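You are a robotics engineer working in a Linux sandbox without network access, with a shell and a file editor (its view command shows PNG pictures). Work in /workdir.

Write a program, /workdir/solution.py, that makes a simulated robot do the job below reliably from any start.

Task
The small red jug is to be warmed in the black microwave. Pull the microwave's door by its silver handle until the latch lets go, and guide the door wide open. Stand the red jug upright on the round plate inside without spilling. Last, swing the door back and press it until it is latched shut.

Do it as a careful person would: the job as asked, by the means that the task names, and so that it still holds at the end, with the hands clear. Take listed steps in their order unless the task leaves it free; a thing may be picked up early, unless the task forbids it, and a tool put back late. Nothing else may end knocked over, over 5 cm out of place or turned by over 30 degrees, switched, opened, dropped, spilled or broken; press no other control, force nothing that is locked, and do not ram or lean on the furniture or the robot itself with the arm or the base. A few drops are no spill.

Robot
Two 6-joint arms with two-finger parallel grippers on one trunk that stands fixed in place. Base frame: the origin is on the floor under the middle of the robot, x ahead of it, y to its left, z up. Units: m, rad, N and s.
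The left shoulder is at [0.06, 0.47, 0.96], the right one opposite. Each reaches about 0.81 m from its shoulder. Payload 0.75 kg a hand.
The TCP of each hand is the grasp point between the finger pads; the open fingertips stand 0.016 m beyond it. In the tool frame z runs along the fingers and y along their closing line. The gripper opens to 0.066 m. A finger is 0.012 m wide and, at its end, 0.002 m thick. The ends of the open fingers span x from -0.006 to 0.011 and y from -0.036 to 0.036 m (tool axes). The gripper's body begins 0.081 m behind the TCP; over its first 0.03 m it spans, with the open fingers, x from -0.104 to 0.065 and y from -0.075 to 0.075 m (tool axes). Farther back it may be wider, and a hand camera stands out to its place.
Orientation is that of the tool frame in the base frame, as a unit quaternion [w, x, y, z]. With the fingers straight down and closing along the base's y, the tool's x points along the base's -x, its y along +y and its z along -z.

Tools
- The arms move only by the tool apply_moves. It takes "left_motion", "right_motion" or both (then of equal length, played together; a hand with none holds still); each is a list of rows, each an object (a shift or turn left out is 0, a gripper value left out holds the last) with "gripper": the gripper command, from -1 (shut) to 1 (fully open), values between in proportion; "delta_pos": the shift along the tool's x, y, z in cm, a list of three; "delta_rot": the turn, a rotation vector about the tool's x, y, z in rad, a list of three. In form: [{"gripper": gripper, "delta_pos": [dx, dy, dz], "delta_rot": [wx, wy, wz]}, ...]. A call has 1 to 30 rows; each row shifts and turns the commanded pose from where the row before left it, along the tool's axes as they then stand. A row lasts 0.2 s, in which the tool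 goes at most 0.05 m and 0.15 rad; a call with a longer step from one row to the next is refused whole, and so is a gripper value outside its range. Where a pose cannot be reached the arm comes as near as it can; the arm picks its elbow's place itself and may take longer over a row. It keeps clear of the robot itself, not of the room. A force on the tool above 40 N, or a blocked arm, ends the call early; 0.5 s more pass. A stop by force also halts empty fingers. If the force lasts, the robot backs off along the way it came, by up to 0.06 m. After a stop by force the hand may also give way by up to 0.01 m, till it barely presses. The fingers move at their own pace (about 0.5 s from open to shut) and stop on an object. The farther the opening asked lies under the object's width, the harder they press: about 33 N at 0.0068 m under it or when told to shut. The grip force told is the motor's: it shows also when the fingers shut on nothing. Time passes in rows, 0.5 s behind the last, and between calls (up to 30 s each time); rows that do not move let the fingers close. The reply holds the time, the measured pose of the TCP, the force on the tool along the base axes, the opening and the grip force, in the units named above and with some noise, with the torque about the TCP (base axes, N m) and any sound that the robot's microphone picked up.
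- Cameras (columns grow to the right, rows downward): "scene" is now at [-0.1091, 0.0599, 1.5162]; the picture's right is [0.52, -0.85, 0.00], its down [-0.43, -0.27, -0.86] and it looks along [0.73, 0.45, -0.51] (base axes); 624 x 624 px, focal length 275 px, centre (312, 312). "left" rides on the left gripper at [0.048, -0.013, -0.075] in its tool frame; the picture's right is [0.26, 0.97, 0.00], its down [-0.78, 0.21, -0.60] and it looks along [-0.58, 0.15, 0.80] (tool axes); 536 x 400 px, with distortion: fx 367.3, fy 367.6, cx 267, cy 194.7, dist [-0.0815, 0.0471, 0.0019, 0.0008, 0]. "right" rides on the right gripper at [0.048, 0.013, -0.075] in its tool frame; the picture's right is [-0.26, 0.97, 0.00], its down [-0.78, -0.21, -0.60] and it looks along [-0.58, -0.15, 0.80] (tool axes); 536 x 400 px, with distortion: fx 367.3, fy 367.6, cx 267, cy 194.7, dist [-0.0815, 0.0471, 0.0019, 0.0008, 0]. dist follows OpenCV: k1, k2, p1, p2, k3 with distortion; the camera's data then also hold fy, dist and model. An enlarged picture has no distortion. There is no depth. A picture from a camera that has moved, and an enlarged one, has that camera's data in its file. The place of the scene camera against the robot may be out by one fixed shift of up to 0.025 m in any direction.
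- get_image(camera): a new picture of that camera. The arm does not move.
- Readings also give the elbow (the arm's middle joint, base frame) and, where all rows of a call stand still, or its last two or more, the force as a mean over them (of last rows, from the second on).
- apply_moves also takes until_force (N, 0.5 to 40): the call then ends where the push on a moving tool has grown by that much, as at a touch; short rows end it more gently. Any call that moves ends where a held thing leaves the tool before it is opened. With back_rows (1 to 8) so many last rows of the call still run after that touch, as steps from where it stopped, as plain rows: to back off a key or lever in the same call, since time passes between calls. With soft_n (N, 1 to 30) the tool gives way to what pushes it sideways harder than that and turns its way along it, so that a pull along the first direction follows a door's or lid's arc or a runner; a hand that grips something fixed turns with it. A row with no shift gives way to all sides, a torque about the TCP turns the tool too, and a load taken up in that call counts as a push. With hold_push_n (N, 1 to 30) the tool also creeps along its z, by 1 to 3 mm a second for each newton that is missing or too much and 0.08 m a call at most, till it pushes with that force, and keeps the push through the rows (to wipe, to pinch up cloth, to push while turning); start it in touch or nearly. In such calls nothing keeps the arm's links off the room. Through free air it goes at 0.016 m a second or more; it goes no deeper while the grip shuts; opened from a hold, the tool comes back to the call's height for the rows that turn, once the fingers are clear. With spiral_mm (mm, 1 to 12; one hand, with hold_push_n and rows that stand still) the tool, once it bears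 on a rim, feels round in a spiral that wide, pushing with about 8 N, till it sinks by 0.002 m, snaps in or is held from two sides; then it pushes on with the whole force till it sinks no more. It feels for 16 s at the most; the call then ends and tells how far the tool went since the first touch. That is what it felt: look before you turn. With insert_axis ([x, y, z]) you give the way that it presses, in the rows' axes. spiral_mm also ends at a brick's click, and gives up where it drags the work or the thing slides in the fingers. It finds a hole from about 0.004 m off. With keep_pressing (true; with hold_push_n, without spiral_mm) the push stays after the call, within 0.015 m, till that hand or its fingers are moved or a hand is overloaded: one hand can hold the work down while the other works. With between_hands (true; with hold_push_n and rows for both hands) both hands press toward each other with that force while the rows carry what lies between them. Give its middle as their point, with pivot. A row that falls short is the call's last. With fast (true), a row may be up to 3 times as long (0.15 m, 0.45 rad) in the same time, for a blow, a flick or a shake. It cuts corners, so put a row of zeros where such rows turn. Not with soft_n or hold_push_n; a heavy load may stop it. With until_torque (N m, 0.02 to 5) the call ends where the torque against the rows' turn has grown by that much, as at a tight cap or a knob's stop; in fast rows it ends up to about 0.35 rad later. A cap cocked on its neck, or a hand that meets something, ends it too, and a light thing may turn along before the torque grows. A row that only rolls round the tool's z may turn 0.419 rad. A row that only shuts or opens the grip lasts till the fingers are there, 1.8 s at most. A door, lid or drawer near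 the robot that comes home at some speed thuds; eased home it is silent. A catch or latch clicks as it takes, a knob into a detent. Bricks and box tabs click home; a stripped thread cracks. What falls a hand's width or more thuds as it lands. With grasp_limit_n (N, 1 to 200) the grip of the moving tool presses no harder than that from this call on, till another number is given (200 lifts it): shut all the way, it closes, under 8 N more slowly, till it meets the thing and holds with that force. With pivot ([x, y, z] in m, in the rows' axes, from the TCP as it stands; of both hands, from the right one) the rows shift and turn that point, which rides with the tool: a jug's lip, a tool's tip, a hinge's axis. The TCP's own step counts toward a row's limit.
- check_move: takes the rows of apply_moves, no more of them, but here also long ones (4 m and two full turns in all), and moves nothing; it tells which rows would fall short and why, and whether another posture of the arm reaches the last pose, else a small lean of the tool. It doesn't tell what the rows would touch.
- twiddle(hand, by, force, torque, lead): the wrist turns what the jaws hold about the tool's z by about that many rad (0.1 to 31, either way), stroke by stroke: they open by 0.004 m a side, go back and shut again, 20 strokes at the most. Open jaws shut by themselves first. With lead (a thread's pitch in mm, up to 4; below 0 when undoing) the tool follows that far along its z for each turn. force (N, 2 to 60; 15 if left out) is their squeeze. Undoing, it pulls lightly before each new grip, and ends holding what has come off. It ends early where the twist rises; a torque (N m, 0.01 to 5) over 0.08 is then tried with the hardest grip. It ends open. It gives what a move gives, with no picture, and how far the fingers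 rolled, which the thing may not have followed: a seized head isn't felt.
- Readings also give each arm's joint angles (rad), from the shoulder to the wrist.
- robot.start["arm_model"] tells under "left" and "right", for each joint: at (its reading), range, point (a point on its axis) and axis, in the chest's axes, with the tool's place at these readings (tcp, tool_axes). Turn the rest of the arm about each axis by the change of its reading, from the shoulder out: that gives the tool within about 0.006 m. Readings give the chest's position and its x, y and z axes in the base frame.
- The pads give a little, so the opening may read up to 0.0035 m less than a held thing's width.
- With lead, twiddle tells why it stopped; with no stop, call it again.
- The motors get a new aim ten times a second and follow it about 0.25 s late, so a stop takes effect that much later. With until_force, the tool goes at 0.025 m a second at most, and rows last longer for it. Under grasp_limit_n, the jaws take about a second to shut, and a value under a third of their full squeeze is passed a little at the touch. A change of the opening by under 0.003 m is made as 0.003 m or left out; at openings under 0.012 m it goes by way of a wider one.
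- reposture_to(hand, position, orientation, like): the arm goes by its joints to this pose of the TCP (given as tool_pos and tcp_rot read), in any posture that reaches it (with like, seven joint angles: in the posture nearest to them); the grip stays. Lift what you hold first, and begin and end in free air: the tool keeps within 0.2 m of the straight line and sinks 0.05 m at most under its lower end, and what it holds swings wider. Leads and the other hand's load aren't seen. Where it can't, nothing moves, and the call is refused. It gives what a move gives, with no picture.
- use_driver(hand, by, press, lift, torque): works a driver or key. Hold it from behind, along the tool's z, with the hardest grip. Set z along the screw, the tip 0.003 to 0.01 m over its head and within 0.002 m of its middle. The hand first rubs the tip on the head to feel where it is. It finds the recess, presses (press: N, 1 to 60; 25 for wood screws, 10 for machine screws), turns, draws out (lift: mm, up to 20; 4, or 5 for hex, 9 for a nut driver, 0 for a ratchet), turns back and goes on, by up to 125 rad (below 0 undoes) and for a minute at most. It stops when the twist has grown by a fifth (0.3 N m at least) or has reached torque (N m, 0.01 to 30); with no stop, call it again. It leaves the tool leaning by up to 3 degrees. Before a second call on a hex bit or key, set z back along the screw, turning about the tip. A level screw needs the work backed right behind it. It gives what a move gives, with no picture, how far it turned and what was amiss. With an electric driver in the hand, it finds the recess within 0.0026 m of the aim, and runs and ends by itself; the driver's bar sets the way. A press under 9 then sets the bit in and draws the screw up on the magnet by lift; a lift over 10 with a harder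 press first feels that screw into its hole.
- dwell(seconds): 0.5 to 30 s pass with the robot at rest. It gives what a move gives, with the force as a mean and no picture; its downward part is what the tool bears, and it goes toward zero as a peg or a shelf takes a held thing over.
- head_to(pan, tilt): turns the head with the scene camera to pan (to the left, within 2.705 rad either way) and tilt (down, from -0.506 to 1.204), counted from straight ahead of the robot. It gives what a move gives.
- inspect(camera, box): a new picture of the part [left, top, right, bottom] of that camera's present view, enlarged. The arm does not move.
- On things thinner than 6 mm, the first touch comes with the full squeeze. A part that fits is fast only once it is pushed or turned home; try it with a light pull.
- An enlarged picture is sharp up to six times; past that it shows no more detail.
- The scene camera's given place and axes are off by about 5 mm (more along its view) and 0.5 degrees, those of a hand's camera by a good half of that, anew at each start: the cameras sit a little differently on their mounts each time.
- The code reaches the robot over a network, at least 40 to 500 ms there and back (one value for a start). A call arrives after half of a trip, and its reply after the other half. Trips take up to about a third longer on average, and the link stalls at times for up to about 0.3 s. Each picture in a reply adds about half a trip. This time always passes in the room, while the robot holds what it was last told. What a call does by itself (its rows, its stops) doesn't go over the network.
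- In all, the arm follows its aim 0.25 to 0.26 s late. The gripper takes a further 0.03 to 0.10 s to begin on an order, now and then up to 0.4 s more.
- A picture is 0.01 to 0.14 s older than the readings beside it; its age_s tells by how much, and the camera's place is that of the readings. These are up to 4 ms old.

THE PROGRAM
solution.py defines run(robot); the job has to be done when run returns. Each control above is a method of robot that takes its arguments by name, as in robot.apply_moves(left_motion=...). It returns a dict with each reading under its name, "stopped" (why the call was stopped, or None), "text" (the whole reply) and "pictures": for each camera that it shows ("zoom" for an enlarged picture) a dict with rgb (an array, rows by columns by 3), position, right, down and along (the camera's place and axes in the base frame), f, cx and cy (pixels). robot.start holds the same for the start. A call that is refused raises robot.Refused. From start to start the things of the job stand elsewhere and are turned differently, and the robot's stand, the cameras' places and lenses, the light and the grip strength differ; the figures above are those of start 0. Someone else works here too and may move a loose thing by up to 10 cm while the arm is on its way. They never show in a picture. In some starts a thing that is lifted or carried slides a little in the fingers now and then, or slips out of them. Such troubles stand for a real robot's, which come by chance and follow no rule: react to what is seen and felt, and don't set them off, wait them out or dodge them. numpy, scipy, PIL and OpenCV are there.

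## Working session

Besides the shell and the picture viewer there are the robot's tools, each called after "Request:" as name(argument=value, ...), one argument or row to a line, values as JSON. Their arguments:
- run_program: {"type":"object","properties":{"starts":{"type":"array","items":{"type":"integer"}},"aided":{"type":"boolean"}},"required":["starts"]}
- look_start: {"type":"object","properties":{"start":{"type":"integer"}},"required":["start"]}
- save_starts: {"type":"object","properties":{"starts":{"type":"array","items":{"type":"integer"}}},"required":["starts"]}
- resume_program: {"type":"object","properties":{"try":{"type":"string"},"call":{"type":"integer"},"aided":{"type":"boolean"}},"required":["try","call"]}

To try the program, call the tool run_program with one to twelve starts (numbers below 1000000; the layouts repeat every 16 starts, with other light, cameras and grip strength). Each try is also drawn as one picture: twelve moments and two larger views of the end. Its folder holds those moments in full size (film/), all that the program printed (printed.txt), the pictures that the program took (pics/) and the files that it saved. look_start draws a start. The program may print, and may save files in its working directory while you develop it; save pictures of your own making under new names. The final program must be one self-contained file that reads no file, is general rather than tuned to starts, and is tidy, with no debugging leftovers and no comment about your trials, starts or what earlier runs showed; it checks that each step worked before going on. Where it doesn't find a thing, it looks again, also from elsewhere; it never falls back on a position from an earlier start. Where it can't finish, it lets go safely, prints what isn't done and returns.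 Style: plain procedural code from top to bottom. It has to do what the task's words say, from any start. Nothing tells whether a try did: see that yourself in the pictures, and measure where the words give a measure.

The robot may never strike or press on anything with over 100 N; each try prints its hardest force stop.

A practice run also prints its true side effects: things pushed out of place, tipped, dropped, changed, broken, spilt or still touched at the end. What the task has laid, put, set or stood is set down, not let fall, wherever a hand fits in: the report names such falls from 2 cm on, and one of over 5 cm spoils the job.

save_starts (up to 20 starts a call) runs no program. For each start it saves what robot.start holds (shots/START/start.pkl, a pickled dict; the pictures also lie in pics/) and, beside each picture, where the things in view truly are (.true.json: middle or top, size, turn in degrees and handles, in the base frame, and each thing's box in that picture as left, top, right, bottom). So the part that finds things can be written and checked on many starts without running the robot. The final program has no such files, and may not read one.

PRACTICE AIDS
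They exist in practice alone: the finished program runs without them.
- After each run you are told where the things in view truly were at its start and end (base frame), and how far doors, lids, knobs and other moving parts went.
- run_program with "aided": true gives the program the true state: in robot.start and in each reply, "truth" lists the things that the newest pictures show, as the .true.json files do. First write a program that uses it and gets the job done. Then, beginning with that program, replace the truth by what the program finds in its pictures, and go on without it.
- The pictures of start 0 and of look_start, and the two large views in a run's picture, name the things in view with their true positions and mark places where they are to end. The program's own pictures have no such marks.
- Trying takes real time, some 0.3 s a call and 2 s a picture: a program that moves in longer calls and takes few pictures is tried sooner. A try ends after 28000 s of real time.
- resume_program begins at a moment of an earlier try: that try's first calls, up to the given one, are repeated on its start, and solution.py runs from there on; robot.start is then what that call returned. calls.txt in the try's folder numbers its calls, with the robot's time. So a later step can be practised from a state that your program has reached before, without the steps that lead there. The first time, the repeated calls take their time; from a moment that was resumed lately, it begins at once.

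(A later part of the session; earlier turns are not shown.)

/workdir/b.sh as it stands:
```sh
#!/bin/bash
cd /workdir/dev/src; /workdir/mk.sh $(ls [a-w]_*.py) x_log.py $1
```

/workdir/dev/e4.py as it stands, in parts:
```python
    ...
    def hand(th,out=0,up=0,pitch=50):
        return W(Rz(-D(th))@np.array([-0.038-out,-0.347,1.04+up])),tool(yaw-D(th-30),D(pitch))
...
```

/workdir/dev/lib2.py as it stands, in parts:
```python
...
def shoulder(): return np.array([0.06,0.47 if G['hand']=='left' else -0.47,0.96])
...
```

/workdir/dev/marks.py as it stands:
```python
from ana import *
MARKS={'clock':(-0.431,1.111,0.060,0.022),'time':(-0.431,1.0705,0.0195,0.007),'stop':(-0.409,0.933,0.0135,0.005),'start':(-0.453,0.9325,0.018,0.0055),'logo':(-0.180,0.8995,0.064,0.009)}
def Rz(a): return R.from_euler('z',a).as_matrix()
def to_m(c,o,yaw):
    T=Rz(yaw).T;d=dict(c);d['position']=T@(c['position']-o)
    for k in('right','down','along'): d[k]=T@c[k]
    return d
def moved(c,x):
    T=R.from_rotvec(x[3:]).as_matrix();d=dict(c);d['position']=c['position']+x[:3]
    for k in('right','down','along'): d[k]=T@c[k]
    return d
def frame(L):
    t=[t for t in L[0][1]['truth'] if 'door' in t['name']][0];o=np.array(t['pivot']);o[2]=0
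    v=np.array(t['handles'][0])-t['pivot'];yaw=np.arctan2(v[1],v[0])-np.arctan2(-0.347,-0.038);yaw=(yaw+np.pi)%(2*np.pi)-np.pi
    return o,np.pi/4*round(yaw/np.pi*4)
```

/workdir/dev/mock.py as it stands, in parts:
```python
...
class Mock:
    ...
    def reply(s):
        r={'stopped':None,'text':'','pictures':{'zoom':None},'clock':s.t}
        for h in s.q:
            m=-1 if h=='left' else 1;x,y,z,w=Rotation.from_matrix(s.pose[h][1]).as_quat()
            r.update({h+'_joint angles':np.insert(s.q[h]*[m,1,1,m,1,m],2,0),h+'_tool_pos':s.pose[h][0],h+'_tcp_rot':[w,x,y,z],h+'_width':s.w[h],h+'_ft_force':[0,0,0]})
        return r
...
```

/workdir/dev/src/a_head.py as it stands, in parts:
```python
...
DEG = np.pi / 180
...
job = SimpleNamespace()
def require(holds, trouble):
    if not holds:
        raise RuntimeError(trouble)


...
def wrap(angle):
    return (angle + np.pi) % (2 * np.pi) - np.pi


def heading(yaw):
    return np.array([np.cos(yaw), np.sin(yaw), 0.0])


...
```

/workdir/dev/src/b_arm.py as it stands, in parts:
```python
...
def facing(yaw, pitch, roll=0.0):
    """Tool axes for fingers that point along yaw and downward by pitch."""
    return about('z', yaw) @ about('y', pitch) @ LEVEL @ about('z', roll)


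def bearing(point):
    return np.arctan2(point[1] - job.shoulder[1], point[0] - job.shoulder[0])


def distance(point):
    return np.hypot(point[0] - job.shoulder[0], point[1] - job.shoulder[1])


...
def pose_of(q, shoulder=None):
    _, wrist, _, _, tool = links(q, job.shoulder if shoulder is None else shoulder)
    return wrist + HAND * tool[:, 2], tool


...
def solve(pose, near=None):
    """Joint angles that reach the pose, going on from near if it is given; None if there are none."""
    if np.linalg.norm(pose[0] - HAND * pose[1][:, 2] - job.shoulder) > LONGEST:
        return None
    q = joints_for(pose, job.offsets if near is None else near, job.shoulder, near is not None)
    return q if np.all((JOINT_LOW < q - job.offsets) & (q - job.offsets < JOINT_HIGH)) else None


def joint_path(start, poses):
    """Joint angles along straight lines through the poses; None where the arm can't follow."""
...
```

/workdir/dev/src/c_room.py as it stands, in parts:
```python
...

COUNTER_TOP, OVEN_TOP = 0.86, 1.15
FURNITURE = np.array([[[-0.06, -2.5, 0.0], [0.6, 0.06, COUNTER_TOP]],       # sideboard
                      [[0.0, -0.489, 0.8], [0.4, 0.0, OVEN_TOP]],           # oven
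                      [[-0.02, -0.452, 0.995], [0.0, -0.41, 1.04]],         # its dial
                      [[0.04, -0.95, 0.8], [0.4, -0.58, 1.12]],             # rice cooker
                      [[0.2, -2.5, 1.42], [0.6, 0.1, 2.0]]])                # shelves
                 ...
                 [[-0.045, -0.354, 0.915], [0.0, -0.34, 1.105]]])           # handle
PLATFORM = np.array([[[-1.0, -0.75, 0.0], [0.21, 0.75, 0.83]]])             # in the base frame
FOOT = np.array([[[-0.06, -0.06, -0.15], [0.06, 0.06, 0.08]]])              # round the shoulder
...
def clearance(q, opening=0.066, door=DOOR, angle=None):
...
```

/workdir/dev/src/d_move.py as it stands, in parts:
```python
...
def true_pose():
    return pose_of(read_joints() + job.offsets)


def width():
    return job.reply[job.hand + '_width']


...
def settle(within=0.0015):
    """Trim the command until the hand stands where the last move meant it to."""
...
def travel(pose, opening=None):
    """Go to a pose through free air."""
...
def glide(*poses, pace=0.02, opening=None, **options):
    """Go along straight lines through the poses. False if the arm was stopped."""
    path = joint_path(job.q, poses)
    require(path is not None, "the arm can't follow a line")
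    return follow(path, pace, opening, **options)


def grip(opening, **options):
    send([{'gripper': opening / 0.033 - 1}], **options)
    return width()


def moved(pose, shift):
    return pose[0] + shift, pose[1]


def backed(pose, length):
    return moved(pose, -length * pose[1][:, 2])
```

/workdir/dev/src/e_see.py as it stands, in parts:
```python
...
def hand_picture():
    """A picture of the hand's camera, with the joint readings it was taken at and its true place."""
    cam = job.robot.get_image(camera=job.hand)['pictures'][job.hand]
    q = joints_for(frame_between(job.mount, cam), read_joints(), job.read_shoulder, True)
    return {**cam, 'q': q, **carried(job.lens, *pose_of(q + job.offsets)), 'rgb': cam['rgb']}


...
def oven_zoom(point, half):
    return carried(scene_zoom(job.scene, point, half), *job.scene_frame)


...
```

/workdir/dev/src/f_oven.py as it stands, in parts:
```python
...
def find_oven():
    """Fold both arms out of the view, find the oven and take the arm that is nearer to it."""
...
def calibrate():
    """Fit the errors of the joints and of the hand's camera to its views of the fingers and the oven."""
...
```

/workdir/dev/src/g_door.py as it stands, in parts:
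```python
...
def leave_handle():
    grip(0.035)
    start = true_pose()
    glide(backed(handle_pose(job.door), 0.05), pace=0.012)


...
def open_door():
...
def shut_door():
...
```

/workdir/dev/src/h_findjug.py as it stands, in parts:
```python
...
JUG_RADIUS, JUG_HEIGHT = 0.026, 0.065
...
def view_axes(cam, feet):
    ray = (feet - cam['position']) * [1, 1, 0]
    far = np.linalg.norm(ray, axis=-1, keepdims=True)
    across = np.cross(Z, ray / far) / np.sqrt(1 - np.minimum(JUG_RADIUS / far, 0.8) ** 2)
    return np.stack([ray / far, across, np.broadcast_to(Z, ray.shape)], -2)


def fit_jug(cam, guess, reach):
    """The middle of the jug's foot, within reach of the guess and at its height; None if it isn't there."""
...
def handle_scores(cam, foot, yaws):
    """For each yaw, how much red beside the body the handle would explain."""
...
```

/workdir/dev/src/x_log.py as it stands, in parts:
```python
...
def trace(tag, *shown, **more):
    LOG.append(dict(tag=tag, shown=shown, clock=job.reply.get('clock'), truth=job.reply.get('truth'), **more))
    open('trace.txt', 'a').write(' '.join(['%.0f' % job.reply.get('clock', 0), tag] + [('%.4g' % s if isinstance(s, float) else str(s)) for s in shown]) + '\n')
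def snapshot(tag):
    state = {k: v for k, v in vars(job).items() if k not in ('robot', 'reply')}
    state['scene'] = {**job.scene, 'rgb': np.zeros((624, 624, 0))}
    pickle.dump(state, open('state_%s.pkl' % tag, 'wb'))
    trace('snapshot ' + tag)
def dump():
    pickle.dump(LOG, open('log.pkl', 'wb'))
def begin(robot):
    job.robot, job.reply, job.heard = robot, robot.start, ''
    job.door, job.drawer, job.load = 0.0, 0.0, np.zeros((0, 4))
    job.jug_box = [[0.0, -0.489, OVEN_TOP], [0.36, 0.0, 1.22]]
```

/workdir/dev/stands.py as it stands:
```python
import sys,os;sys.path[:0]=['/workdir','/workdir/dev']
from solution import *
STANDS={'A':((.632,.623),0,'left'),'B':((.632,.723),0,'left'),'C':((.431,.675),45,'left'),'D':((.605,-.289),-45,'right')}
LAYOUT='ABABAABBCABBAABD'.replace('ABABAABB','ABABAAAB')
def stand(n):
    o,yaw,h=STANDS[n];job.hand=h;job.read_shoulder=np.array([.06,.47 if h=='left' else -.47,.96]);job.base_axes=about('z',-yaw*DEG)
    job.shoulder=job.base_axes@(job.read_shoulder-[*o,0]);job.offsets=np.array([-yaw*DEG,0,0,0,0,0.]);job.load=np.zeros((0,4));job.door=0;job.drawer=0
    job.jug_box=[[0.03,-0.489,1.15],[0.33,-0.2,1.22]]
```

View /workdir/m.png

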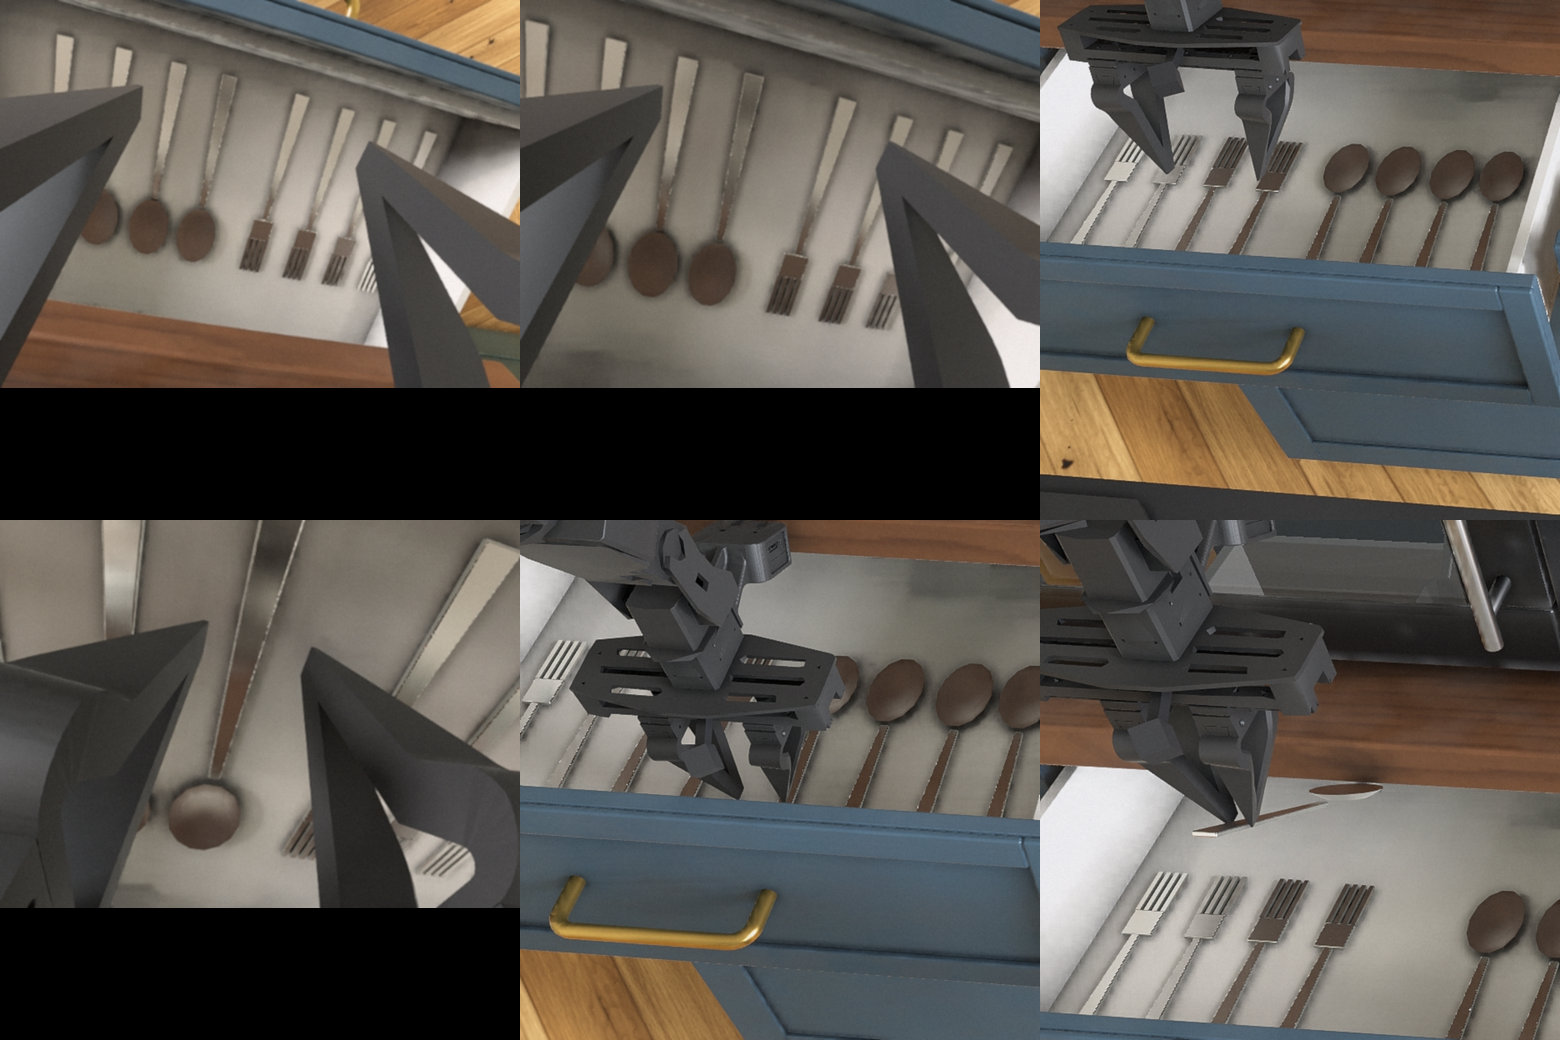

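```bash
cd /workdir/dev; ls -lt t1*.py | head; cat t14.py; head -8 lib3.py; cat t15.py; cat ../runs/011_start17/printed.txt | cut -c1-400 | tail -30
```

```text
-rw-r--r-- 1 agent agent  746 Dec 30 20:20 t15.py
-rw-r--r-- 1 agent agent  940 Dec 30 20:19 t14.py
-rw-r--r-- 1 agent agent  406 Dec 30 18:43 t13.py
-rw-r--r-- 1 agent agent  801 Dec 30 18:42 t12.py
-rw-r--r-- 1 agent agent  841 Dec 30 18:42 t11.py
-rw-r--r-- 1 agent agent  772 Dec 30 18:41 t10.py
-rw-r--r-- 1 agent agent 1073 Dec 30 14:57 t1.py
from stands import *
import pickle
from marks import load,pics,frame,put
tiles=[]
for s in (16,17,18,21,22,24,27,31):
    L=load(f'010_start{s}')
    for tag,k,c,r in pics(L):
        if tag in('jug',):
            im=c['rgb'][212:412,212:412];f=im.astype(np.float32);d=(f[...,0]-f[...,1]);rr=d/(f[...,0]+f[...,1]+10)
            tiles.append(np.vstack([im,np.dstack([np.clip(d*2,0,255)]*3).astype(np.uint8),np.dstack([np.clip(rr*500,0,255)]*3).astype(np.uint8)]))
row=np.hstack(tiles);tiles=[]
for s in (16,17,18,21,22,24,27,31):
    L=load(f'010_start{s}');c=[x for x in pics(L) if x[0]=='j1'][0][2]
    im=cv2.resize(c['rgb'][0:300,130:430],(200,200),interpolation=cv2.INTER_AREA);f=im.astype(np.float32);d=(f[...,0]-f[...,1]);rr=d/(f[...,0]+f[...,1]+10)
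    tiles.append(np.vstack([im,np.dstack([np.clip(d*2,0,255)]*3).astype(np.uint8),np.dstack([np.clip(rr*500,0,255)]*3).astype(np.uint8)]))
put('a',np.vstack([row,np.hstack(tiles)]))
def bar_pose(p,pitch,bar,side=1):
    p,M=inplane(p,pitch)
    y=np.cross(M[:,2],bar);y/=np.linalg.norm(y)
    if side*(y@M[:,0])>0: y=-y
    return p,np.stack([np.cross(y,M[:,2]),y,M[:,2]],1)
def things(r=None,skip=('microwave','book')):
    r=r or LOG[-1][1]
    return [(t['name'],t.get('centre'),t.get('size'),t.get('yaw')) for t in r.get('truth',[]) if not any(s in t['name'] for s in skip)]
from stands import *
import pickle,time
np.set_printoptions(precision=1,suppress=True)
yaws=np.arange(-180,180,3)*DEG
for s,c,jy,V in pickle.load(open('jugs.pkl','rb')):
    out=[];tot=0;t=time.time()
    for tag,cam in V.items():
        if tag=='jug2': continue
        f=fit_jug(cam,np.array([.17,-.3,1.15]),.22) if tag=='jug' else fit_jug(cam,c+[.01,-.012,0],.05)
        if f is None: out.append(tag+' none');continue
        A=view_axes(cam,c);h=handle_scores(cam,f,yaws);tot=tot+h
        out.append('%s D%.2f %s yaw %.0f (%.2f)'%(tag,np.linalg.norm(c-cam['position']),(A@(f-c))[:2]*1000,np.degrees(wrap(yaws[h.argmax()]-jy)),h.max()))
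    print(s,' | '.join(out),'|| %.0f'%np.degrees(wrap(yaws[tot.argmax()]-jy)),'%.1fs'%(time.time()-t))
over t 6.4 p [ 0.4828 -0.0611  0.9284] err [-1.2 -5.1 -5.2] ypr [ 41.4  51.3 -55.6] e [-1.1  0.7 -0.5] F [-11.7, -12.9, -0.7] w 0.043 q [0.782, 0.464, 0.0, 1.51, -0.08, 0.496, -0.855] [] []
STOP None
pre t 8.5 p [ 0.5122 -0.0521  0.809 ] err [0. 0. 0.] ypr [ 42.3  42.9 -59.3] e [0. 0. 0.] F [-2.6, -2.5, 5.6] w 0.043 q [0.747, 0.731, 0.0, 1.564, -0.264, 0.024, -0.768] [] ["right hand out of reach, approached as far as the arm can: row 5 (row 5: the arm can't take that pose from this posture; short by 0.007 m and 0.017 rad)"]
STOP None
settle t 9.7 p [ 0.5121 -0.0526  0.8062] err [0. 0. 0.] ypr [ 42.3  43.  -59.4] e [0. 0. 0.] F [-4.5, -5.5, 6.4] w 0.043 q [0.747, 0.737, 0.0, 1.564, -0.279, 0.023, -0.752] [] ["right hand out of reach, approached as far as the arm can: row 1 (row 1: the arm can't take that pose from this posture; short by 0.015 m and 0.017 rad)"]
STOP None
settle t 11.0 p [ 0.513  -0.0526  0.8023] err [0. 0. 0.] ypr [ 42.7  42.7 -59. ] e [0. 0. 0.] F [-6.7, -7.7, 7.0] w 0.043 q [0.745, 0.747, 0.0, 1.564, -0.278, 0.007, -0.754] [] ["right hand out of reach, approached as far as the arm can: row 1 (row 1: the arm can't take that pose from this posture; short by 0.012 m and 0.017 rad)"]
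settle 2 left [-0.4 -1.  -0.6] [-0.6  0.   0.1] lead [0.4 1.  0.6]
at t 14.1 p [ 0.5481 -0.0251  0.7456] err [ 0.1 -0.1  0.6] ypr [ 42.   40.1 -59.7] e [-0.1 -0.  -0.3] F [-20.4, -12.6, 9.6] w 0.043 q [0.74, 0.993, 0.0, 1.307, 0.183, -0.03, -1.222] [] []
grip t 15.6 p [ 0.5483 -0.024   0.7461] err [0.3 1.  1.1] ypr [ 42.   39.8 -59.6] e [ 0.1 -0.1 -0.3] F [1.3, -0.4, 2.4] w 0.007 q [0.742, 0.995, 0.0, 1.304, 0.168, -0.033, -1.204] [] ['stops so far: 1, the hardest at 40 N', 'stopped in row 1 (right hand): the force on the tool passed its limit at 40 N (the readings are from after the stop); the commanded pose is now the measured one']
pull t 18.9 p [ 0.3613 -0.0249  0.7474] err [13.3  0.1  2.4] ypr [ 53.2  74.4 -36.2] e [ 0.9 -1.4 -1.4] F [11.1, 5.2, -2.7] w 0.0071 q [0.981, 0.78, 0.0, 1.484, -0.028, 0.607, -0.559] [] ['stops so far: 1, the hardest at 40 N']
grip t 21.6 p [ 0.36   -0.0244  0.7471] err [12.   0.6  2.1] ypr [ 53.5  74.4 -35.6] e [ 1.  -1.3 -1.8] F [-0.2, 2.0, 0.8] w 0.0359 q [0.983, 0.78, 0.0, 1.485, -0.023, 0.607, -0.557] [] ['stops so far: 1, the hardest at 40 N']
off t 24.4 p [ 0.3479 -0.0286  0.9343] err [ -0.1  -3.6 -10.7] ypr [ 52.8  85.8 -37. ] e [-0.9  0.2 -0.4] F [-2.5, -4.4, -8.6] w 0.036 q [0.995, 0.588, 0.0, 1.127, -0.007, 1.356, -0.571] [] ['stops so far: 1, the hardest at 40 N']
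go t 31.2 p [ 0.2451 -0.5532  1.1457] err [-4.9 -3.2 -4.3] ypr [-12.8  79.8  10.2] e [ 1.6 -0.8  0.1] F [10.3, -4.0, 8.2] w 0.066 q [-0.464, -0.579, 0.0, 1.813, 0.044, 1.737, -0.054] [] ['stops so far: 1, the hardest at 40 N']
[('starter culture jug', [0.854, 0.368, 1.183], [0.098, 0.051, 0.065], -21.0)]
[('starter culture jug', [0.854, 0.368, 1.183], [0.098, 0.051, 0.065], -21.0)]
over t 43.5 p [0.4725 0.4688 0.9386] err [ 0.5 -1.2  5. ] ypr [-0.1 49.5 89.8] e [-0.1 -0.5  0. ] F [2.1, -0.4, 7.4] w 0.043 q [0.005, -0.072, 0.0, 2.257, -0.014, 0.251, -1.552] [] ['stops so far: 1, the hardest at 40 N']
pre t 46.0 p [0.5081 0.4707 0.7774] err [-1.6  0.7  0.3] ypr [ 0.1 40.5 89.9] e [-0.1  0.5  0.1] F [-7.1, 1.0, 8.2] w 0.043 q [0.0, 0.517, 0.0, 2.299, 0.005, -0.538, -1.573] [] ['stops so far: 1, the hardest at 40 N']
settle 0 left [-1.6  0.7  0.3] [-0.1  0.5  0.1] lead [ 1.6 -0.7 -0.3]
at t 47.7 p [0.546  0.4697 0.7473] err [-2.  -0.3  2.3] ypr [ 0.2 40.  90.1] e [ 0.1 -0.   0.1] F [-11.1, -0.2, 6.7] w 0.043 q [0.002, 0.668, 0.0, 2.131, 0.007, -0.532, -1.576] [] ['stops so far: 1, the hardest at 40 N']
grip t 49.1 p [0.545  0.4698 0.7445] err [-3.  -0.2 -0.5] ypr [ 0.1 40.4 90.1] e [0.  0.4 0.1] F [-8.5, 0.6, 7.2] w 0.0097 q [0.002, 0.675, 0.0, 2.131, 0.007, -0.531, -1.576] [] ['stops so far: 1, the hardest at 40 N']
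pull t 54.7 p [0.3208 0.4663 0.7551] err [22.8 -3.7 10.1] ypr [-0.9 80.7 88.9] e [-0.2 -4.3  0.2] F [20.5, -8.8, 5.9] w 0.0099 q [0.016, 0.25, 0.0, 2.564, -0.007, 0.166, -1.546] [] ['stops so far: 1, the hardest at 40 N']
grip t 56.2 p [0.3077 0.4692 0.7499] err [ 9.7 -0.8  4.9] ypr [-0. 83. 90.] e [ 0.  -2.  -0.1] F [6.3, -3.1, 3.4] w 0.0377 q [0.003, 0.258, 0.0, 2.581, -0.009, 0.18, -1.559] [] ['stops so far: 1, the hardest at 40 N']
off t 58.9 p [0.2965 0.4699 0.9384] err [-1.5 -0.1 -6.6] ypr [ 1.2 86.  91.2] e [0.1 1.  0. ] F [1.3, 0.1, -9.7] w 0.0367 q [0.003, -0.363, 0.0, 2.36, -0.003, 1.073, -1.566] [] ['stops so far: 1, the hardest at 40 N']
look t 66.0 p [0.4178 0.4735 0.9505] err [-2.2  0.5  0.5] ypr [-179.6   70.1 -179.7] e [-0.1 -0.1 -0.3] F [-15.7, -0.6, -4.2] w 0.0658 q [-0.009, 0.283, 0.0, 1.604, -0.002, 1.602, -0.009] [] ['stops so far: 1, the hardest at 40 N']
[('starter culture jug', [0.854, 0.368, 1.183], [0.098, 0.051, 0.065], -21.0), ('first sideboard drawer', [0.52, 0.49, 0.721], None, None), ('spoon', [0.5, 0.473, 0.698], [0.194, 0.039, 0.007], 1.0), ('spoon', [0.501, 0.426, 0.698], [0.194, 0.039, 0.007], 0.0), ('fork', [0.5, 0.541, 0.696], [0.195, 0.022, 0.003], -1.0), ('spoon', [0.5, 0.376, 0.698], [0.194, 0.039, 0.007], -1.0), ('fork', [0.502, 
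look t 68.4 p [0.4211 0.4736 0.8746] err [1.1 0.6 4.6] ypr [-179.6   70.4 -179.7] e [-0.1 -0.4 -0.3] F [2.9, -0.3, 5.9] w 0.0658 q [-0.009, 0.391, 0.0, 1.71, -0.002, 1.382, -0.007] [] ['stops so far: 1, the hardest at 40 N']
```

```bash
cd /workdir/dev/src; python - <<'E'
import re
s=open('c_room.py').read()
s=s.replace("""                      [[0.0, -0.489, 0.8], [0.4, 0.0, OVEN_TOP]],           # oven
                      [[-0.02, -0.452, 0.995], [0.0, -0.41, 1.04]],         # its dial
""","""                      [[0.028, -0.4, 0.8], [0.4, 0.0, PLATE[2]]],           # the oven's floor
                      [[0.028, -0.4, 1.127], [0.4, 0.0, OVEN_TOP]],         # roof
                      [[0.028, -0.025, 0.8], [0.4, 0.0, OVEN_TOP]],         # left wall
                      [[0.0, -0.489, 0.8], [0.4, -0.368, OVEN_TOP]],        # right wall
                      [[-0.02, -0.452, 0.995], [0.0, -0.41, 1.04]],         # dial
""")
s=s.replace("COUNTER_TOP, OVEN_TOP = 0.86, 1.15\n","COUNTER_TOP, OVEN_TOP = 0.86, 1.15\nPLATE = np.array([0.194, -0.195, 0.912])\n")
open('c_room.py','w').write(s)
s=open('d_move.py').read()
s=s.replace('''def grip(opening''','''def touch_down(pose, above):
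    """Lower the hand, from that far above the pose, till it follows no more. False if it meets nothing."""
    glide(moved(pose, above * Z), pace=0.01)
    for height in np.arange(above, -0.01, -0.003) - 0.003:
        before = true_pose()[0][2]
        glide(moved(pose, height * Z), pace=0.004)
        trace('down', 1000 * height, 1000 * (true_pose()[0] - pose[0]), job.reply[job.hand + '_ft_force'])
        if before - true_pose()[0][2] < 0.001 and true_pose()[0][2] - pose[0][2] > height + 0.002:
            return True
    return False


def hold(points, radii):
    """Count balls round these points as part of the hand."""
    place, axes = true_pose()
    job.load = np.c_[(np.reshape(points, (-1, 3)) - place) @ axes, radii]


def grip(opening''')
s+='''

def in_plane(place, pitch):
    """The pose at a place with the fingers pointing straight away from the shoulder."""
    return place, facing(bearing(place), pitch)


def plane_line(places, pitch):
    return [in_plane(place, pitch) for start, end in zip(places, places[1:])
            for place in np.linspace(start, end, int(np.linalg.norm(end - start) / 0.02) + 2)[1:]]
'''
open('d_move.py','w').write(s)
s=open('g_door.py').read()
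s=s.replace("    start = true_pose()\n","")
open('g_door.py','w').write(s)
E
cat >> h_findjug.py <<'E'


def find_jug():
    """The scene camera's picture of the oven's top, and the foot of the jug on it."""
    middle = np.array([0.17, -0.26, OVEN_TOP])
    half = int(0.28 * job.scene['f'] / np.linalg.norm(middle - job.scene['position']))
    for aside in (0.0, 0.5, -0.5):
        if aside:
            travel(in_plane(job.shoulder + 0.3 * heading(bearing(middle) + aside) + 0.3 * Z, 20 * DEG))
        cam = oven_zoom(middle + 0.03 * Z, half)
        foot = fit_jug(cam, middle, 0.27)
        trace('jug', foot, cam=cam)
        if foot is not None:
            job.jug_box = [foot - [0.07, 0.07, 0.0], foot + [0.07, 0.07, JUG_HEIGHT]]
            return cam, foot
    require(False, "the jug wasn't found")


def jug_ahead(foot, reach):
    """The hand's picture, and how far to the side of the given foot it shows the jug (None if it doesn't)."""
    cam = hand_picture()
    seen = fit_jug(cam, foot, reach)
    trace('ahead', None if seen is None else view_axes(cam, foot) @ (seen - foot), cam=cam)
    if seen is None:
        return cam, None
    return cam, (seen - foot) * np.linalg.norm(foot - cam['position']) / np.linalg.norm(seen - cam['position'])


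def look_at_jug():
    """The jug's foot and the yaw of its handle, as both cameras see them with the hand before it."""
    _, foot = find_jug()
    for _ in range(4):
        back = max(0.15, distance(foot) - 0.6)
        travel(in_plane(foot - back * heading(bearing(foot)) + 0.09 * Z, 28 * DEG), 0.066)
        before, (scene, foot) = foot, find_jug()
        cam, shift = jug_ahead(foot, 0.02)
        if np.linalg.norm(foot - before) < 0.02 and shift is not None:
            yaws, across = np.arange(0, 360, 3) * DEG, view_axes(cam, foot)[1]
            scores = handle_scores(scene, foot, yaws) + handle_scores(cam, foot + (shift @ across) * across, yaws)
            return foot, yaws[scores.argmax()]
    require(False, "the jug wasn't seen by both cameras")
E
cat > i_carry.py <<'E'


# ---------------------------------------------------------------- carrying the jug

# How high on the jug to grip, the pitch, and the angles of its handle to the fingers that this allows.
# Between 45 and 105 degrees one finger passes through the handle.
GRASPS = ((0.04, 21, ((0, 105), (157, 180))), (0.047, 15, ((0, 45), (157, 180))))


def plan_grasp(foot, yaw):
    """The height on the jug, the pitch and the pose of the best grasp; None if the jug is too far."""
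    found = []
    for height, pitch, spans in GRASPS:
        for turn in np.arange(-45, 46, 3):
            angle = abs(wrap(yaw - bearing(foot) - turn * DEG)) / DEG
            pose = foot + height * Z, facing(bearing(foot) + turn * DEG, pitch * DEG)
            q = solve(moved(pose, 0.012 * Z))
            path = None if q is None else joint_path(q, [pose, backed(pose, 0.1)])
            if path is None or not any(low <= angle <= high for low, high in spans):
                continue
            if abs(turn) <= 3 or min(q[4] for q in path) > 0.25:
                hindrance = np.interp(angle, [20, 45, 105, 157, 175], [0, 15, 90, 35, 10])
                found.append((hindrance + 0.7 * abs(turn) + 21 - pitch, height, pitch * DEG, pose))
    return min(found, key=lambda grasp: grasp[0])[1:] if found else None


def holds_jug():
    return 0.044 < width() < 0.056


def take_jug(foot, yaw, height, pitch, pose):
    """Grip the jug and lift it a little. False, with the hand open and clear, if that failed."""
    travel(backed(pose, 0.1), 0.066)
    _, shift = jug_ahead(foot, 0.02)
    if shift is None or abs(shift @ pose[1][:, 1]) > 0.008:
        return False
    glide(backed(pose, 0.045), pace=0.015)
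    settle()
    if glide(pose, pace=0.008):
        settle()
        trace('at jug', true_pose()[0] - pose[0], cam=hand_picture())
        grip(0.0)
        trace('gripped', width(), true_pose()[0] - pose[0], cam=hand_picture())
        if holds_jug() and glide(moved(pose, 0.012 * Z), pace=0.004) and holds_jug():
            hold([foot + 0.055 * Z, foot + 0.045 * heading(yaw) + 0.055 * Z], [0.03, 0.022])
            job.jug_box = NOWHERE
            trace('lifted', width(), true_pose()[0] - pose[0], cam=hand_picture())
            return True
        glide(pose, pace=0.004)
    grip(0.066)
    glide(backed(pose, 0.1), pace=0.01)
    return False


def plan_carry(height, pitch):
    """A spot on the plate, the way from above the oven to its mouth, and the way in from there."""
    start = pose_of(job.q)[0]
    high, low = OVEN_TOP + height + 0.035, PLATE[2] + height + 0.016
    drawn = start - 0.06 * heading(bearing(start))
    shifts = np.mgrid[-0.06:0.001:0.02, -0.06:0.061:0.02, 0:1].reshape(3, -1).T
    for shift in sorted(shifts, key=np.linalg.norm):
        spot = PLATE + shift
        inner = spot - 0.09 * heading(bearing(spot))
        for side in PLATE[1] + np.array([0, 0.03, -0.03, 0.06, -0.06]):
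            mouth = np.array([-0.075, side, low])
            way = [np.r_[drawn[:2], high], np.r_[mouth[:2], high], mouth, np.r_[inner[:2], low], np.r_[spot[:2], low]]
            to_mouth = [in_plane(way[0], pitch)] + plane_line(way[:3], pitch)
            way_in = plane_line(way[2:], pitch)
            path = joint_path(job.q, to_mouth + way_in)
            if path is not None and all(clearance(q, 0.052) > 0.009 for q in path[:10:-3]):
                return spot, to_mouth, way_in
    require(False, 'the arm has no free way to the plate')


def put_jug_in(height, pitch):
    spot, to_mouth, way_in = plan_carry(height, pitch)
    trace('carry', spot, to_mouth[-1][0])
    require(glide(*to_mouth, pace=0.015) and holds_jug(), 'the jug was lost on its way')
    settle(0.003)
    trace('mouth', width(), true_pose()[0] - to_mouth[-1][0], cam=hand_picture())
    require(glide(*way_in, pace=0.012) and holds_jug(), 'the jug was stopped in the oven')
    trace('inside', width(), true_pose()[0] - way_in[-1][0], cam=hand_picture())
    pose = in_plane(spot + height * Z, pitch)
    require(touch_down(pose, 0.012), "the jug didn't meet the plate")
    rest = true_pose()
    glide(moved(pose, (rest[0][2] - pose[0][2]) * Z), pace=0.004)
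    grip(0.066)
    trace('released', true_pose()[0] - pose[0])
    hold([], [])
    glide(backed(pose, 0.04), *[pose for pose in way_in[::-1] if distance(pose[0]) < distance(spot) - 0.045],
          to_mouth[-1], pace=0.012)
    _, shift = jug_ahead(spot, 0.03)
    require(shift is not None, "the jug isn't seen standing on the plate")
E
sed -i 's/^PLATFORM = /NOWHERE = np.zeros((2, 3))\nPLATFORM = /' c_room.py
cat > r2.py <<'E'
def run(robot):
    begin(robot)
    try:
        find_oven(); trace('oven', job.shoulder, job.offsets, job.scene['position'])
        calibrate()
        open_door()
        snapshot('open')
        for _ in range(4):
            foot, yaw = look_at_jug()
            grasp = plan_grasp(foot, yaw)
            trace('plan', foot, yaw / DEG, distance(foot), grasp and (grasp[0], grasp[1] / DEG, grasp[2][1][:, 2]))
            require(grasp is not None, 'too far')
            if take_jug(foot, yaw, *grasp):
                break
        put_jug_in(*grasp[:2])
        snapshot('placed')
        shut_door()
    finally:
        dump()
E
/workdir/b.sh r2.py; cd /workdir/dev; cat > t16.py <<'E'
from stands import *
import time
np.set_printoptions(precision=3,suppress=True)
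for n,door,foot,ang in (('A',92,(.1,-.35),94),('B',92,(.1,-.35),150),('D',80,(.1,-.36),66),('C',86,(.1,-.3),108)):
    stand(n);job.door=door*DEG;foot=np.array([*foot,1.15]);yaw=bearing(foot)+ang*DEG
    t=time.time();g=plan_grasp(foot,yaw);print(n,distance(foot),g and (g[0],g[1]/DEG,(np.arctan2(g[2][1][1,2],g[2][1][0,2])-bearing(foot))/DEG),time.time()-t)
    if g is None: continue
    job.q=solve(moved(g[2],.012*Z));p,A=pose_of(job.q);job.jug_box=NOWHERE
    job.load=np.c_[(np.array([foot + 0.055 * Z, foot + 0.045 * heading(yaw) + 0.055 * Z])-p)@A,[.03,.022]]
    try:
        s,a,b=plan_carry(*g[:2]);print(s,a[-1][0],time.time()-t)
    except RuntimeError as e: print(e,time.time()-t)
E
python t16.py
```

```text
A 0.7002806580221962 (0.04, 21.0, np.float64(9.0)) 0.01865553855895996
[ 0.194 -0.195  0.912] [-0.075 -0.195  0.968] 0.03136563301086426
B 0.6789646529827602 (0.04, 21.0, np.float64(-24.0)) 0.03333616256713867
[ 0.194 -0.195  0.912] [-0.075 -0.195  0.968] 0.04626059532165527
D 0.3889016803879208 (0.04, 21.0, np.float64(21.0)) 0.053244829177856445
[ 0.194 -0.155  0.912] [-0.075 -0.195  0.968] 0.3876175880432129
C 0.6569265838728635 (0.04, 21.0, np.float64(33.0)) 0.04293704032897949
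the arm has no free way to the plate 1.142352819442749
```

Request:
run_program(
  starts=[20,31,24],
  aided=true,
)

```text
start 20: the program crashed; ended at 69 s after 41 calls; force stops 0; side effects: none; picture: runs/019_start20/film.png
truly, at the start (base frame, m): microwave door middle [0.646, 0.436, 1.011], turned to 0.0 degrees (shut 0.0, open 100.0); starter culture jug middle [0.699, 0.189, 1.183], turned 69.0 degrees; microwave plate top [0.826, 0.428, 0.912], turned -90.0 degrees; microwave time dial middle [0.621, 0.192, 1.017], turned to -0.0 degrees (shut 0.0, open 330.0)
truly, at the end (base frame, m): microwave door middle [0.445, 0.616, 1.011], turned to 92.2 degrees (shut 0.0, open 100.0); starter culture jug middle [0.699, 0.189, 1.183], turned 69.0 degrees; microwave plate top [0.826, 0.428, 0.912], turned -90.0 degrees; microwave time dial middle [0.621, 0.192, 1.017], turned to -0.0 degrees (shut 0.0, open 330.0); microwave stop button middle [0.63, 0.214, 0.909], slid to -0.0 (shut 0.0, open 0.002); microwave start button middle [0.63, 0.17, 0.909], slid to -0.0 (shut 0.0, open 0.002)
truly, parts that move: microwave door turns from 0 (shut) to 100 (open) degrees: 0 at the start, 0 to 92.2 on the way, 92.2 at the end; microwave time dial turns from 0 (shut) to 330 (open) degrees: -0 at the start, -0 to -0 on the way, -0 at the end; microwave stop button slides from 0 (shut) to 2 (open) mm: -0 at the start, -0 to -0 on the way, -0 at the end; microwave start button slides from 0 (shut) to 2 (open) mm: -0 at the start, -0 to -0 on the way, -0 at the end; rice cooker heat dial turns from 210 (shut) to 0 (open) degrees: 210 at the start, 210 to 210 on the way, 210 at the end; microwave turntable turns from 0 (shut) to 90 (open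) degrees: 0 at the start, 0 to 0 on the way, 0 at the end; second sideboard drawer slides from 0 (shut) to 320 (open) mm: 0 at the start, 0 to 0 on the way, 0 at the end; first sideboard drawer slides from 0 (shut) to 320 (open) mm: 0 at the start, 0 to 0 on the way, 0 at the end
Traceback (most recent call last):
  File "solution.py", line 955, in run
    require(grasp is not None, 'too far')
    ~~~~~~~^^^^^^^^^^^^^^^^^^^^^^^^^^^^^^
  File "solution.py", line 20, in require
    raise RuntimeError(trouble)
RuntimeError: too far

start 31: the program ran to its end; ended at 185 s after 103 calls; force stops 0; side effects: none; picture: runs/019_start31/film.png
truly, at the start (base frame, m): microwave door middle [0.482, -0.431, 1.011], turned to 0.0 degrees (shut 0.0, open 100.0); starter culture jug middle [0.425, -0.621, 1.183], turned 41.0 degrees; microwave plate top [0.604, -0.565, 0.912], turned -135.0 degrees; microwave time dial middle [0.291, -0.586, 1.017], turned to -0.0 degrees (shut 0.0, open 330.0); microwave stop button middle [0.313, -0.577, 0.909], slid to -0.0 (shut 0.0, open 0.002); microwave start button middle [0.282, -0.608, 0.909], slid to -0.0 (shut 0.0, open 0.002); microwave turntable middle [0.604, -0.565, 0.908], turned to 0.0 degrees (shut 0.0, open 90.0)
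truly, at the end (base frame, m): microwave door middle [0.482, -0.431, 1.011], turned to -0.0 degrees (shut 0.0, open 100.0); starter culture jug middle [0.602, -0.517, 0.945], turned 36.0 degrees; microwave plate top [0.604, -0.565, 0.912], turned -135.0 degrees; microwave time dial middle [0.291, -0.586, 1.017], turned to -0.0 degrees (shut 0.0, open 330.0); microwave stop button middle [0.313, -0.577, 0.909], slid to -0.0 (shut 0.0, open 0.002); microwave start button middle [0.282, -0.608, 0.909], slid to -0.0 (shut 0.0, open 0.002); microwave turntable middle [0.604, -0.565, 0.908], turned to 0.5 degrees (shut 0.0, open 90.0); first sideboard drawer middle [0.523, -0.537, 0.721], slid to 0.0 (shut 0.0, open 0.32); rice cooker heat dial middle [0.135, -0.87, 0.912], turned to 210.0 degrees (shut 210.0, open 0.0)
truly, parts that move: microwave door turns from 0 (shut) to 100 (open) degrees: 0 at the start, 0 to 81.2 on the way, -0 at the end; microwave time dial turns from 0 (shut) to 330 (open) degrees: -0 at the start, -0 to -0 on the way, -0 at the end; microwave stop button slides from 0 (shut) to 2 (open) mm: -0 at the start, -0 to -0 on the way, -0 at the end; microwave start button slides from 0 (shut) to 2 (open) mm: -0 at the start, -0 to -0 on the way, -0 at the end; microwave turntable turns from 0 (shut) to 90 (open) degrees: 0 at the start, 0 to 0.5 on the way, 0.5 at the end; rice cooker heat dial turns from 210 (shut) to 0 (open) degrees: 210 at the start, 210 to 210 on the way, 210 at the end; first sideboard drawer slides from 0 (shut) to 320 (open) mm: 0 at the start, 0 to 0 on the way, 0 at the end

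start 24: the program crashed; ended at 81 s after 54 calls; force stops 3, the hardest at 40 N; side effects: none; picture: runs/019_start24/film.png
truly, at the start (base frame, m): microwave door middle [0.573, 0.553, 1.011], turned to 0.0 degrees (shut 0.0, open 100.0); starter culture jug middle [0.724, 0.496, 1.183], turned 109.0 degrees
truly, at the end (base frame, m): microwave door middle [0.573, 0.553, 1.011], turned to 0.0 degrees (shut 0.0, open 100.0); starter culture jug middle [0.724, 0.496, 1.183], turned 109.0 degrees; microwave time dial middle [0.728, 0.362, 1.017], turned to -0.0 degrees (shut 0.0, open 330.0); microwave stop button middle [0.719, 0.384, 0.909], slid to -0.0 (shut 0.0, open 0.002); microwave start button middle [0.75, 0.353, 0.909], slid to -0.0 (shut 0.0, open 0.002); microwave turntable middle [0.706, 0.675, 0.908], turned to 0.0 degrees (shut 0.0, open 90.0); first sideboard drawer middle [0.678, 0.593, 0.721], slid to 0.0 (shut 0.0, open 0.32)
truly, parts that move: microwave door turns from 0 (shut) to 100 (open) degrees: 0 at the start, 0 to 0.1 on the way, 0 at the end; microwave time dial turns from 0 (shut) to 330 (open) degrees: -0 at the start, -0 to -0 on the way, -0 at the end; microwave stop button slides from 0 (shut) to 2 (open) mm: -0 at the start, -0 to -0 on the way, -0 at the end; microwave start button slides from 0 (shut) to 2 (open) mm: -0 at the start, -0 to -0 on the way, -0 at the end; microwave turntable turns from 0 (shut) to 90 (open) degrees: 0 at the start, 0 to 0 on the way, 0 at the end; first sideboard drawer slides from 0 (shut) to 320 (open) mm: 0 at the start, 0 to 0 on the way, 0 at the end; rice cooker heat dial turns from 210 (shut) to 0 (open) degrees: 210 at the start, 210 to 210 on the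 way, 210 at the end
Traceback (most recent call last):
  File "solution.py", line 949, in run
    open_door()
    ~~~~~~~~~^^
  File "solution.py", line 701, in open_door
    require(False, "the door didn't open")
    ~~~~~~~^^^^^^^^^^^^^^^^^^^^^^^^^^^^^^^
  File "solution.py", line 20, in require
    raise RuntimeError(trouble)
RuntimeError: the door didn't open
```

```bash
cd /workdir/runs; for s in 20 31 24; do echo == $s; cut -c1-260 019_start$s/trace.txt; done
```

```text
== 20
7 oven [-0.5803 -0.1577  0.96  ] [-0.0013  0.      0.      0.      0.      0.    ] [-0.7486 -0.5683  1.5127]
14 view [-0.23, -0.43, 1.02] ['clock', 'time', 'keys', 'logo'] 1.489
15 view [-0.28, -0.36, 1.04] ['clock', 'time', 'keys', 'logo'] 0.1163
18 view [-0.16, -0.18, 1.08] ['clock', 'time', 'logo'] 0.2174
22 view [-0.14, -0.54, 0.97] ['clock', 'time', 'keys', 'logo'] 0.03924
25 view [-0.2, -0.54, 1.21] ['clock', 'time', 'keys', 'logo'] 0.1607
30 view [-0.16, -0.35, 1.04] ['clock', 'time', 'keys'] 0.06768
36 tips 2
36 calibrated 10.08 [-0.2664  0.0404  0.0789  1.3115 -1.7475  2.1206] [-0.578  -0.1538  0.9596] [-0.0012 -0.0017 -0.0024  0.0044  0.0033  0.0004] [ 0.6  0.3  0.5  0.1  0.7 -0.   0.3 -0.3  0.1  0.8 -0.3  0.4  0.1  0.3  0.2  0.4  0.3  0.7 -0.1 -0.3  0.9 -0.3 -0.
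  0.1  0.2  0.7 -1.2  1.4  0.2  0.3 -0.2 -0.3 -0.4 -0.6  0.9  0.7  0.1]
36 swing [92. 45. 20. 40.]
43 handle 0 0.0115 [0.0018 0.0015 0.    ]
47 pulled 7.744 0.0115  [17.2, -9.4, 1.8]
56 swung 92.14 0.0118  [3.0, -1.4, -2.0] [-0.0001  0.      0.    ]
59 snapshot open
59 jug [ 0.0619 -0.449   1.15  ]
68 jug [ 0.0619 -0.449   1.15  ]
68 ahead [-0.0022  0.0016  0.    ]
68 plan [ 0.0619 -0.449   1.15  ] 69 0.7048 None
== 31
6 oven [-0.269  -0.5236  0.96  ] [0.7826 0.     0.     0.     0.     0.    ] [-0.6807 -0.3413  1.4911]
11 view [-0.28, -0.36, 1.04] ['clock', 'time', 'keys'] 2.611
13 view [-0.16, -0.18, 1.08] ['clock'] 0.02958
15 view [-0.16, -0.35, 1.04] ['clock', 'time', 'keys'] 0.05509
17 view [-0.14, -0.44, 1.1] ['clock', 'time', 'keys'] 0.0971
20 view [-0.14, -0.35, 0.93] ['clock', 'time'] 0.03999
23 view [-0.2, -0.34, 1.13] ['clock', 'time', 'keys'] 0.04204
34 view [-0.24, -0.16, 1.04] [] inf
43 view [-0.23, -0.33, 0.93] ['clock', 'time', 'keys'] 0.0327
55 tips 2
55 calibrated 6.527 [ 0.7203 -0.0894 -0.052   0.0646  0.8859 -4.2452] [-0.2542 -0.5127  0.9586] [ 0.0025  0.0014 -0.0003  0.0024  0.0005 -0.0008] [ 0.2 -0.2 -0.8 -0.2  0.4 -0.2 -0.1 -0.4 -0.3 -0.4 -0.5 -0.3 -0.3  0.5 -0.2 -0.1  0.3 -0.   0.8 -0.1 -0.1 -0.   0.
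 -0.1  0.5  0.1 -0.2]
55 swing [80. 45. 20. 90.]
67 handle 0 0.0115 [ 0.0001  0.0009 -0.0012]
71 pulled 8.187 0.0115  [7.1, -0.9, 0.4]
81 swung 79.98 0.0112  [-8.3, -19.9, 1.3] [-0.0013 -0.0001 -0.0025]
84 snapshot open
84 jug [ 0.1078 -0.3771  1.15  ]
95 jug [ 0.1078 -0.3771  1.15  ]
95 ahead [-0.0046  0.0004  0.    ]
95 plan [ 0.1078 -0.3771  1.15  ] 87 0.3866 (0.04, 21.0, array([ 0.6655,  0.6547, -0.3584]))
100 ahead [ 0.0006 -0.0004  0.    ]
108 at jug [-0.0006 -0.0011 -0.0004]
110 gripped 0.0479 [ 0.0008 -0.0006  0.0003]
111 lifted 0.0479 [-0.0007 -0.0002  0.009 ]
111 carry [ 0.154 -0.175  0.912] [-0.075 -0.195  0.968]
126 mouth 0.0479 [ 0.0009 -0.     -0.0013]
132 inside 0.0479 [ 0.     -0.0013  0.0015]
134 down 9 [ 0.9358 -0.6333 11.5382] [2.5, -2.6, 5.6]
135 down 6 [ 0.801  -0.7779  8.7374] [4.0, -1.0, 5.6]
136 down 3 [ 0.5957 -0.9934  5.3367] [4.2, -0.8, 5.9]
136 down 2.602e-15 [ 0.6164 -0.4537  2.3369] [3.9, 0.3, 6.2]
137 down -3 [ 0.7009 -0.5189 -0.0677] [4.5, 0.9, 6.3]
138 down -6 [ 0.5684 -0.6387  0.0235] [2.8, 0.5, 7.9]
141 released [ 0.0007 -0.0016  0.0031]
147 ahead [0.0386 0.0311 0.    ]
147 snapshot placed
149 cut None ["right hand out of reach, approached as far as the arm can: row 3 (row 3: the arm can't take that pose from this posture; short by 0.019 m and 0.035 rad)"] 30 [ 2.0997  0.7011  0.6423 -0.8082  1.9806  1.6577] [ 1.2215 -0.4116  2.4481  0.124   0.0
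165 handle 79.98 0.0098 [ 0.0006 -0.001   0.0007]
178 press 0.004 0.8645 0.0087  [-13.4, 5.8, 4.1]
179 press 0.008 0.3597 0.0087  [-17.3, 7.0, 4.0]
180 press 0.012 -0.4338 0.0087  [-15.9, 6.9, 3.6]
181 press 0.016 -1.208 0.0087 heard: click [-22.4, 9.7, 4.3]
181 pressed -1.208 0.0087 heard: click [-22.4, 9.7, 4.3]
== 24
7 oven [-0.4028  0.1113  0.96  ] [-0.775  0.     0.     0.     0.     0.   ] [-0.8188 -0.0852  1.5059]
14 view [-0.23, -0.43, 1.02] ['clock', 'time', 'keys', 'logo'] 1.332
16 view [-0.28, -0.36, 1.04] ['clock', 'time', 'keys', 'logo'] 0.04414
18 view [-0.16, -0.18, 1.08] [] inf
19 view [-0.16, -0.35, 1.04] ['clock', 'time', 'keys'] 0.1987
23 view [-0.14, -0.35, 0.93] ['clock', 'time', 'keys'] 0.1511
27 view [-0.2, -0.34, 1.13] ['clock', 'time', 'keys', 'logo'] 0.05917
30 view [-0.24, -0.16, 1.04] [] inf
35 cut None ["left hand out of reach, approached as far as the arm can: row 20 (row 20: the arm can't take that pose from this posture; short by 0.004 m and 0.017 rad)"] 27 [-1.4261  0.2167  2.2043 -1.1128 -0.6485  0.0134] [-1.4777  0.1716  2.1876 -0.5476  0.0
35 view [-0.23, -0.33, 0.93] [] inf
42 tips 2
42 calibrated 8.926 [-0.6133  0.1071  0.1537  0.2963  0.6089  2.7713] [-0.4054  0.1155  0.9602] [-0.0035 -0.0015 -0.0015  0.007   0.0036  0.0016] [-0.5  0.2 -0.6 -0.  -0.2 -0.7 -0.1 -0.4 -0.5  0.5 -0.6  0.3 -0.1 -0.4  0.3 -0.1  0.9  0.7  0.2  0.2  1.1 -0.1  0.
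 -0.9 -0.4 -0.4  1.4  0.7  0.3]
42 swing [86. 45. 10. 80.]
52 handle 0 0.0116 [ 0.      0.0006 -0.0019]
54 cut stopped in row 7 (left hand): the force on the tool passed its limit at 40 N (the readings are from after the stop); the commanded pose is now the measured one ['stops so far: 1, the hardest at 40 N', 'stopped in row 7 (left hand): the force on the tool
54 swung 0.1265 0.0116  [7.1, -2.3, 2.2] [ 0.0001  0.0009 -0.0018]
63 handle 0.1265 0.0116 [-0.001   0.0003 -0.0016]
64 cut stopped in row 5 (left hand): the force on the tool passed its limit at 40 N (the readings are from after the stop); the commanded pose is now the measured one ['stops so far: 2, the hardest at 40 N', 'stopped in row 5 (left hand): the force on the tool
64 swung 0.3629 0.0116  [6.0, -3.6, 1.4] [ 0.      0.0004 -0.0015]
76 handle 0.3629 0.0116 [-0.0003  0.0002 -0.0014]
77 cut stopped in row 7 (left hand): the force on the tool passed its limit at 40 N (the readings are from after the stop); the commanded pose is now the measured one ['stops so far: 3, the hardest at 40 N', 'stopped in row 7 (left hand): the force on the tool
77 swung 0.533 0.0116  [-13.1, 6.6, -7.0] [ 0.      0.0002 -0.0012]
```

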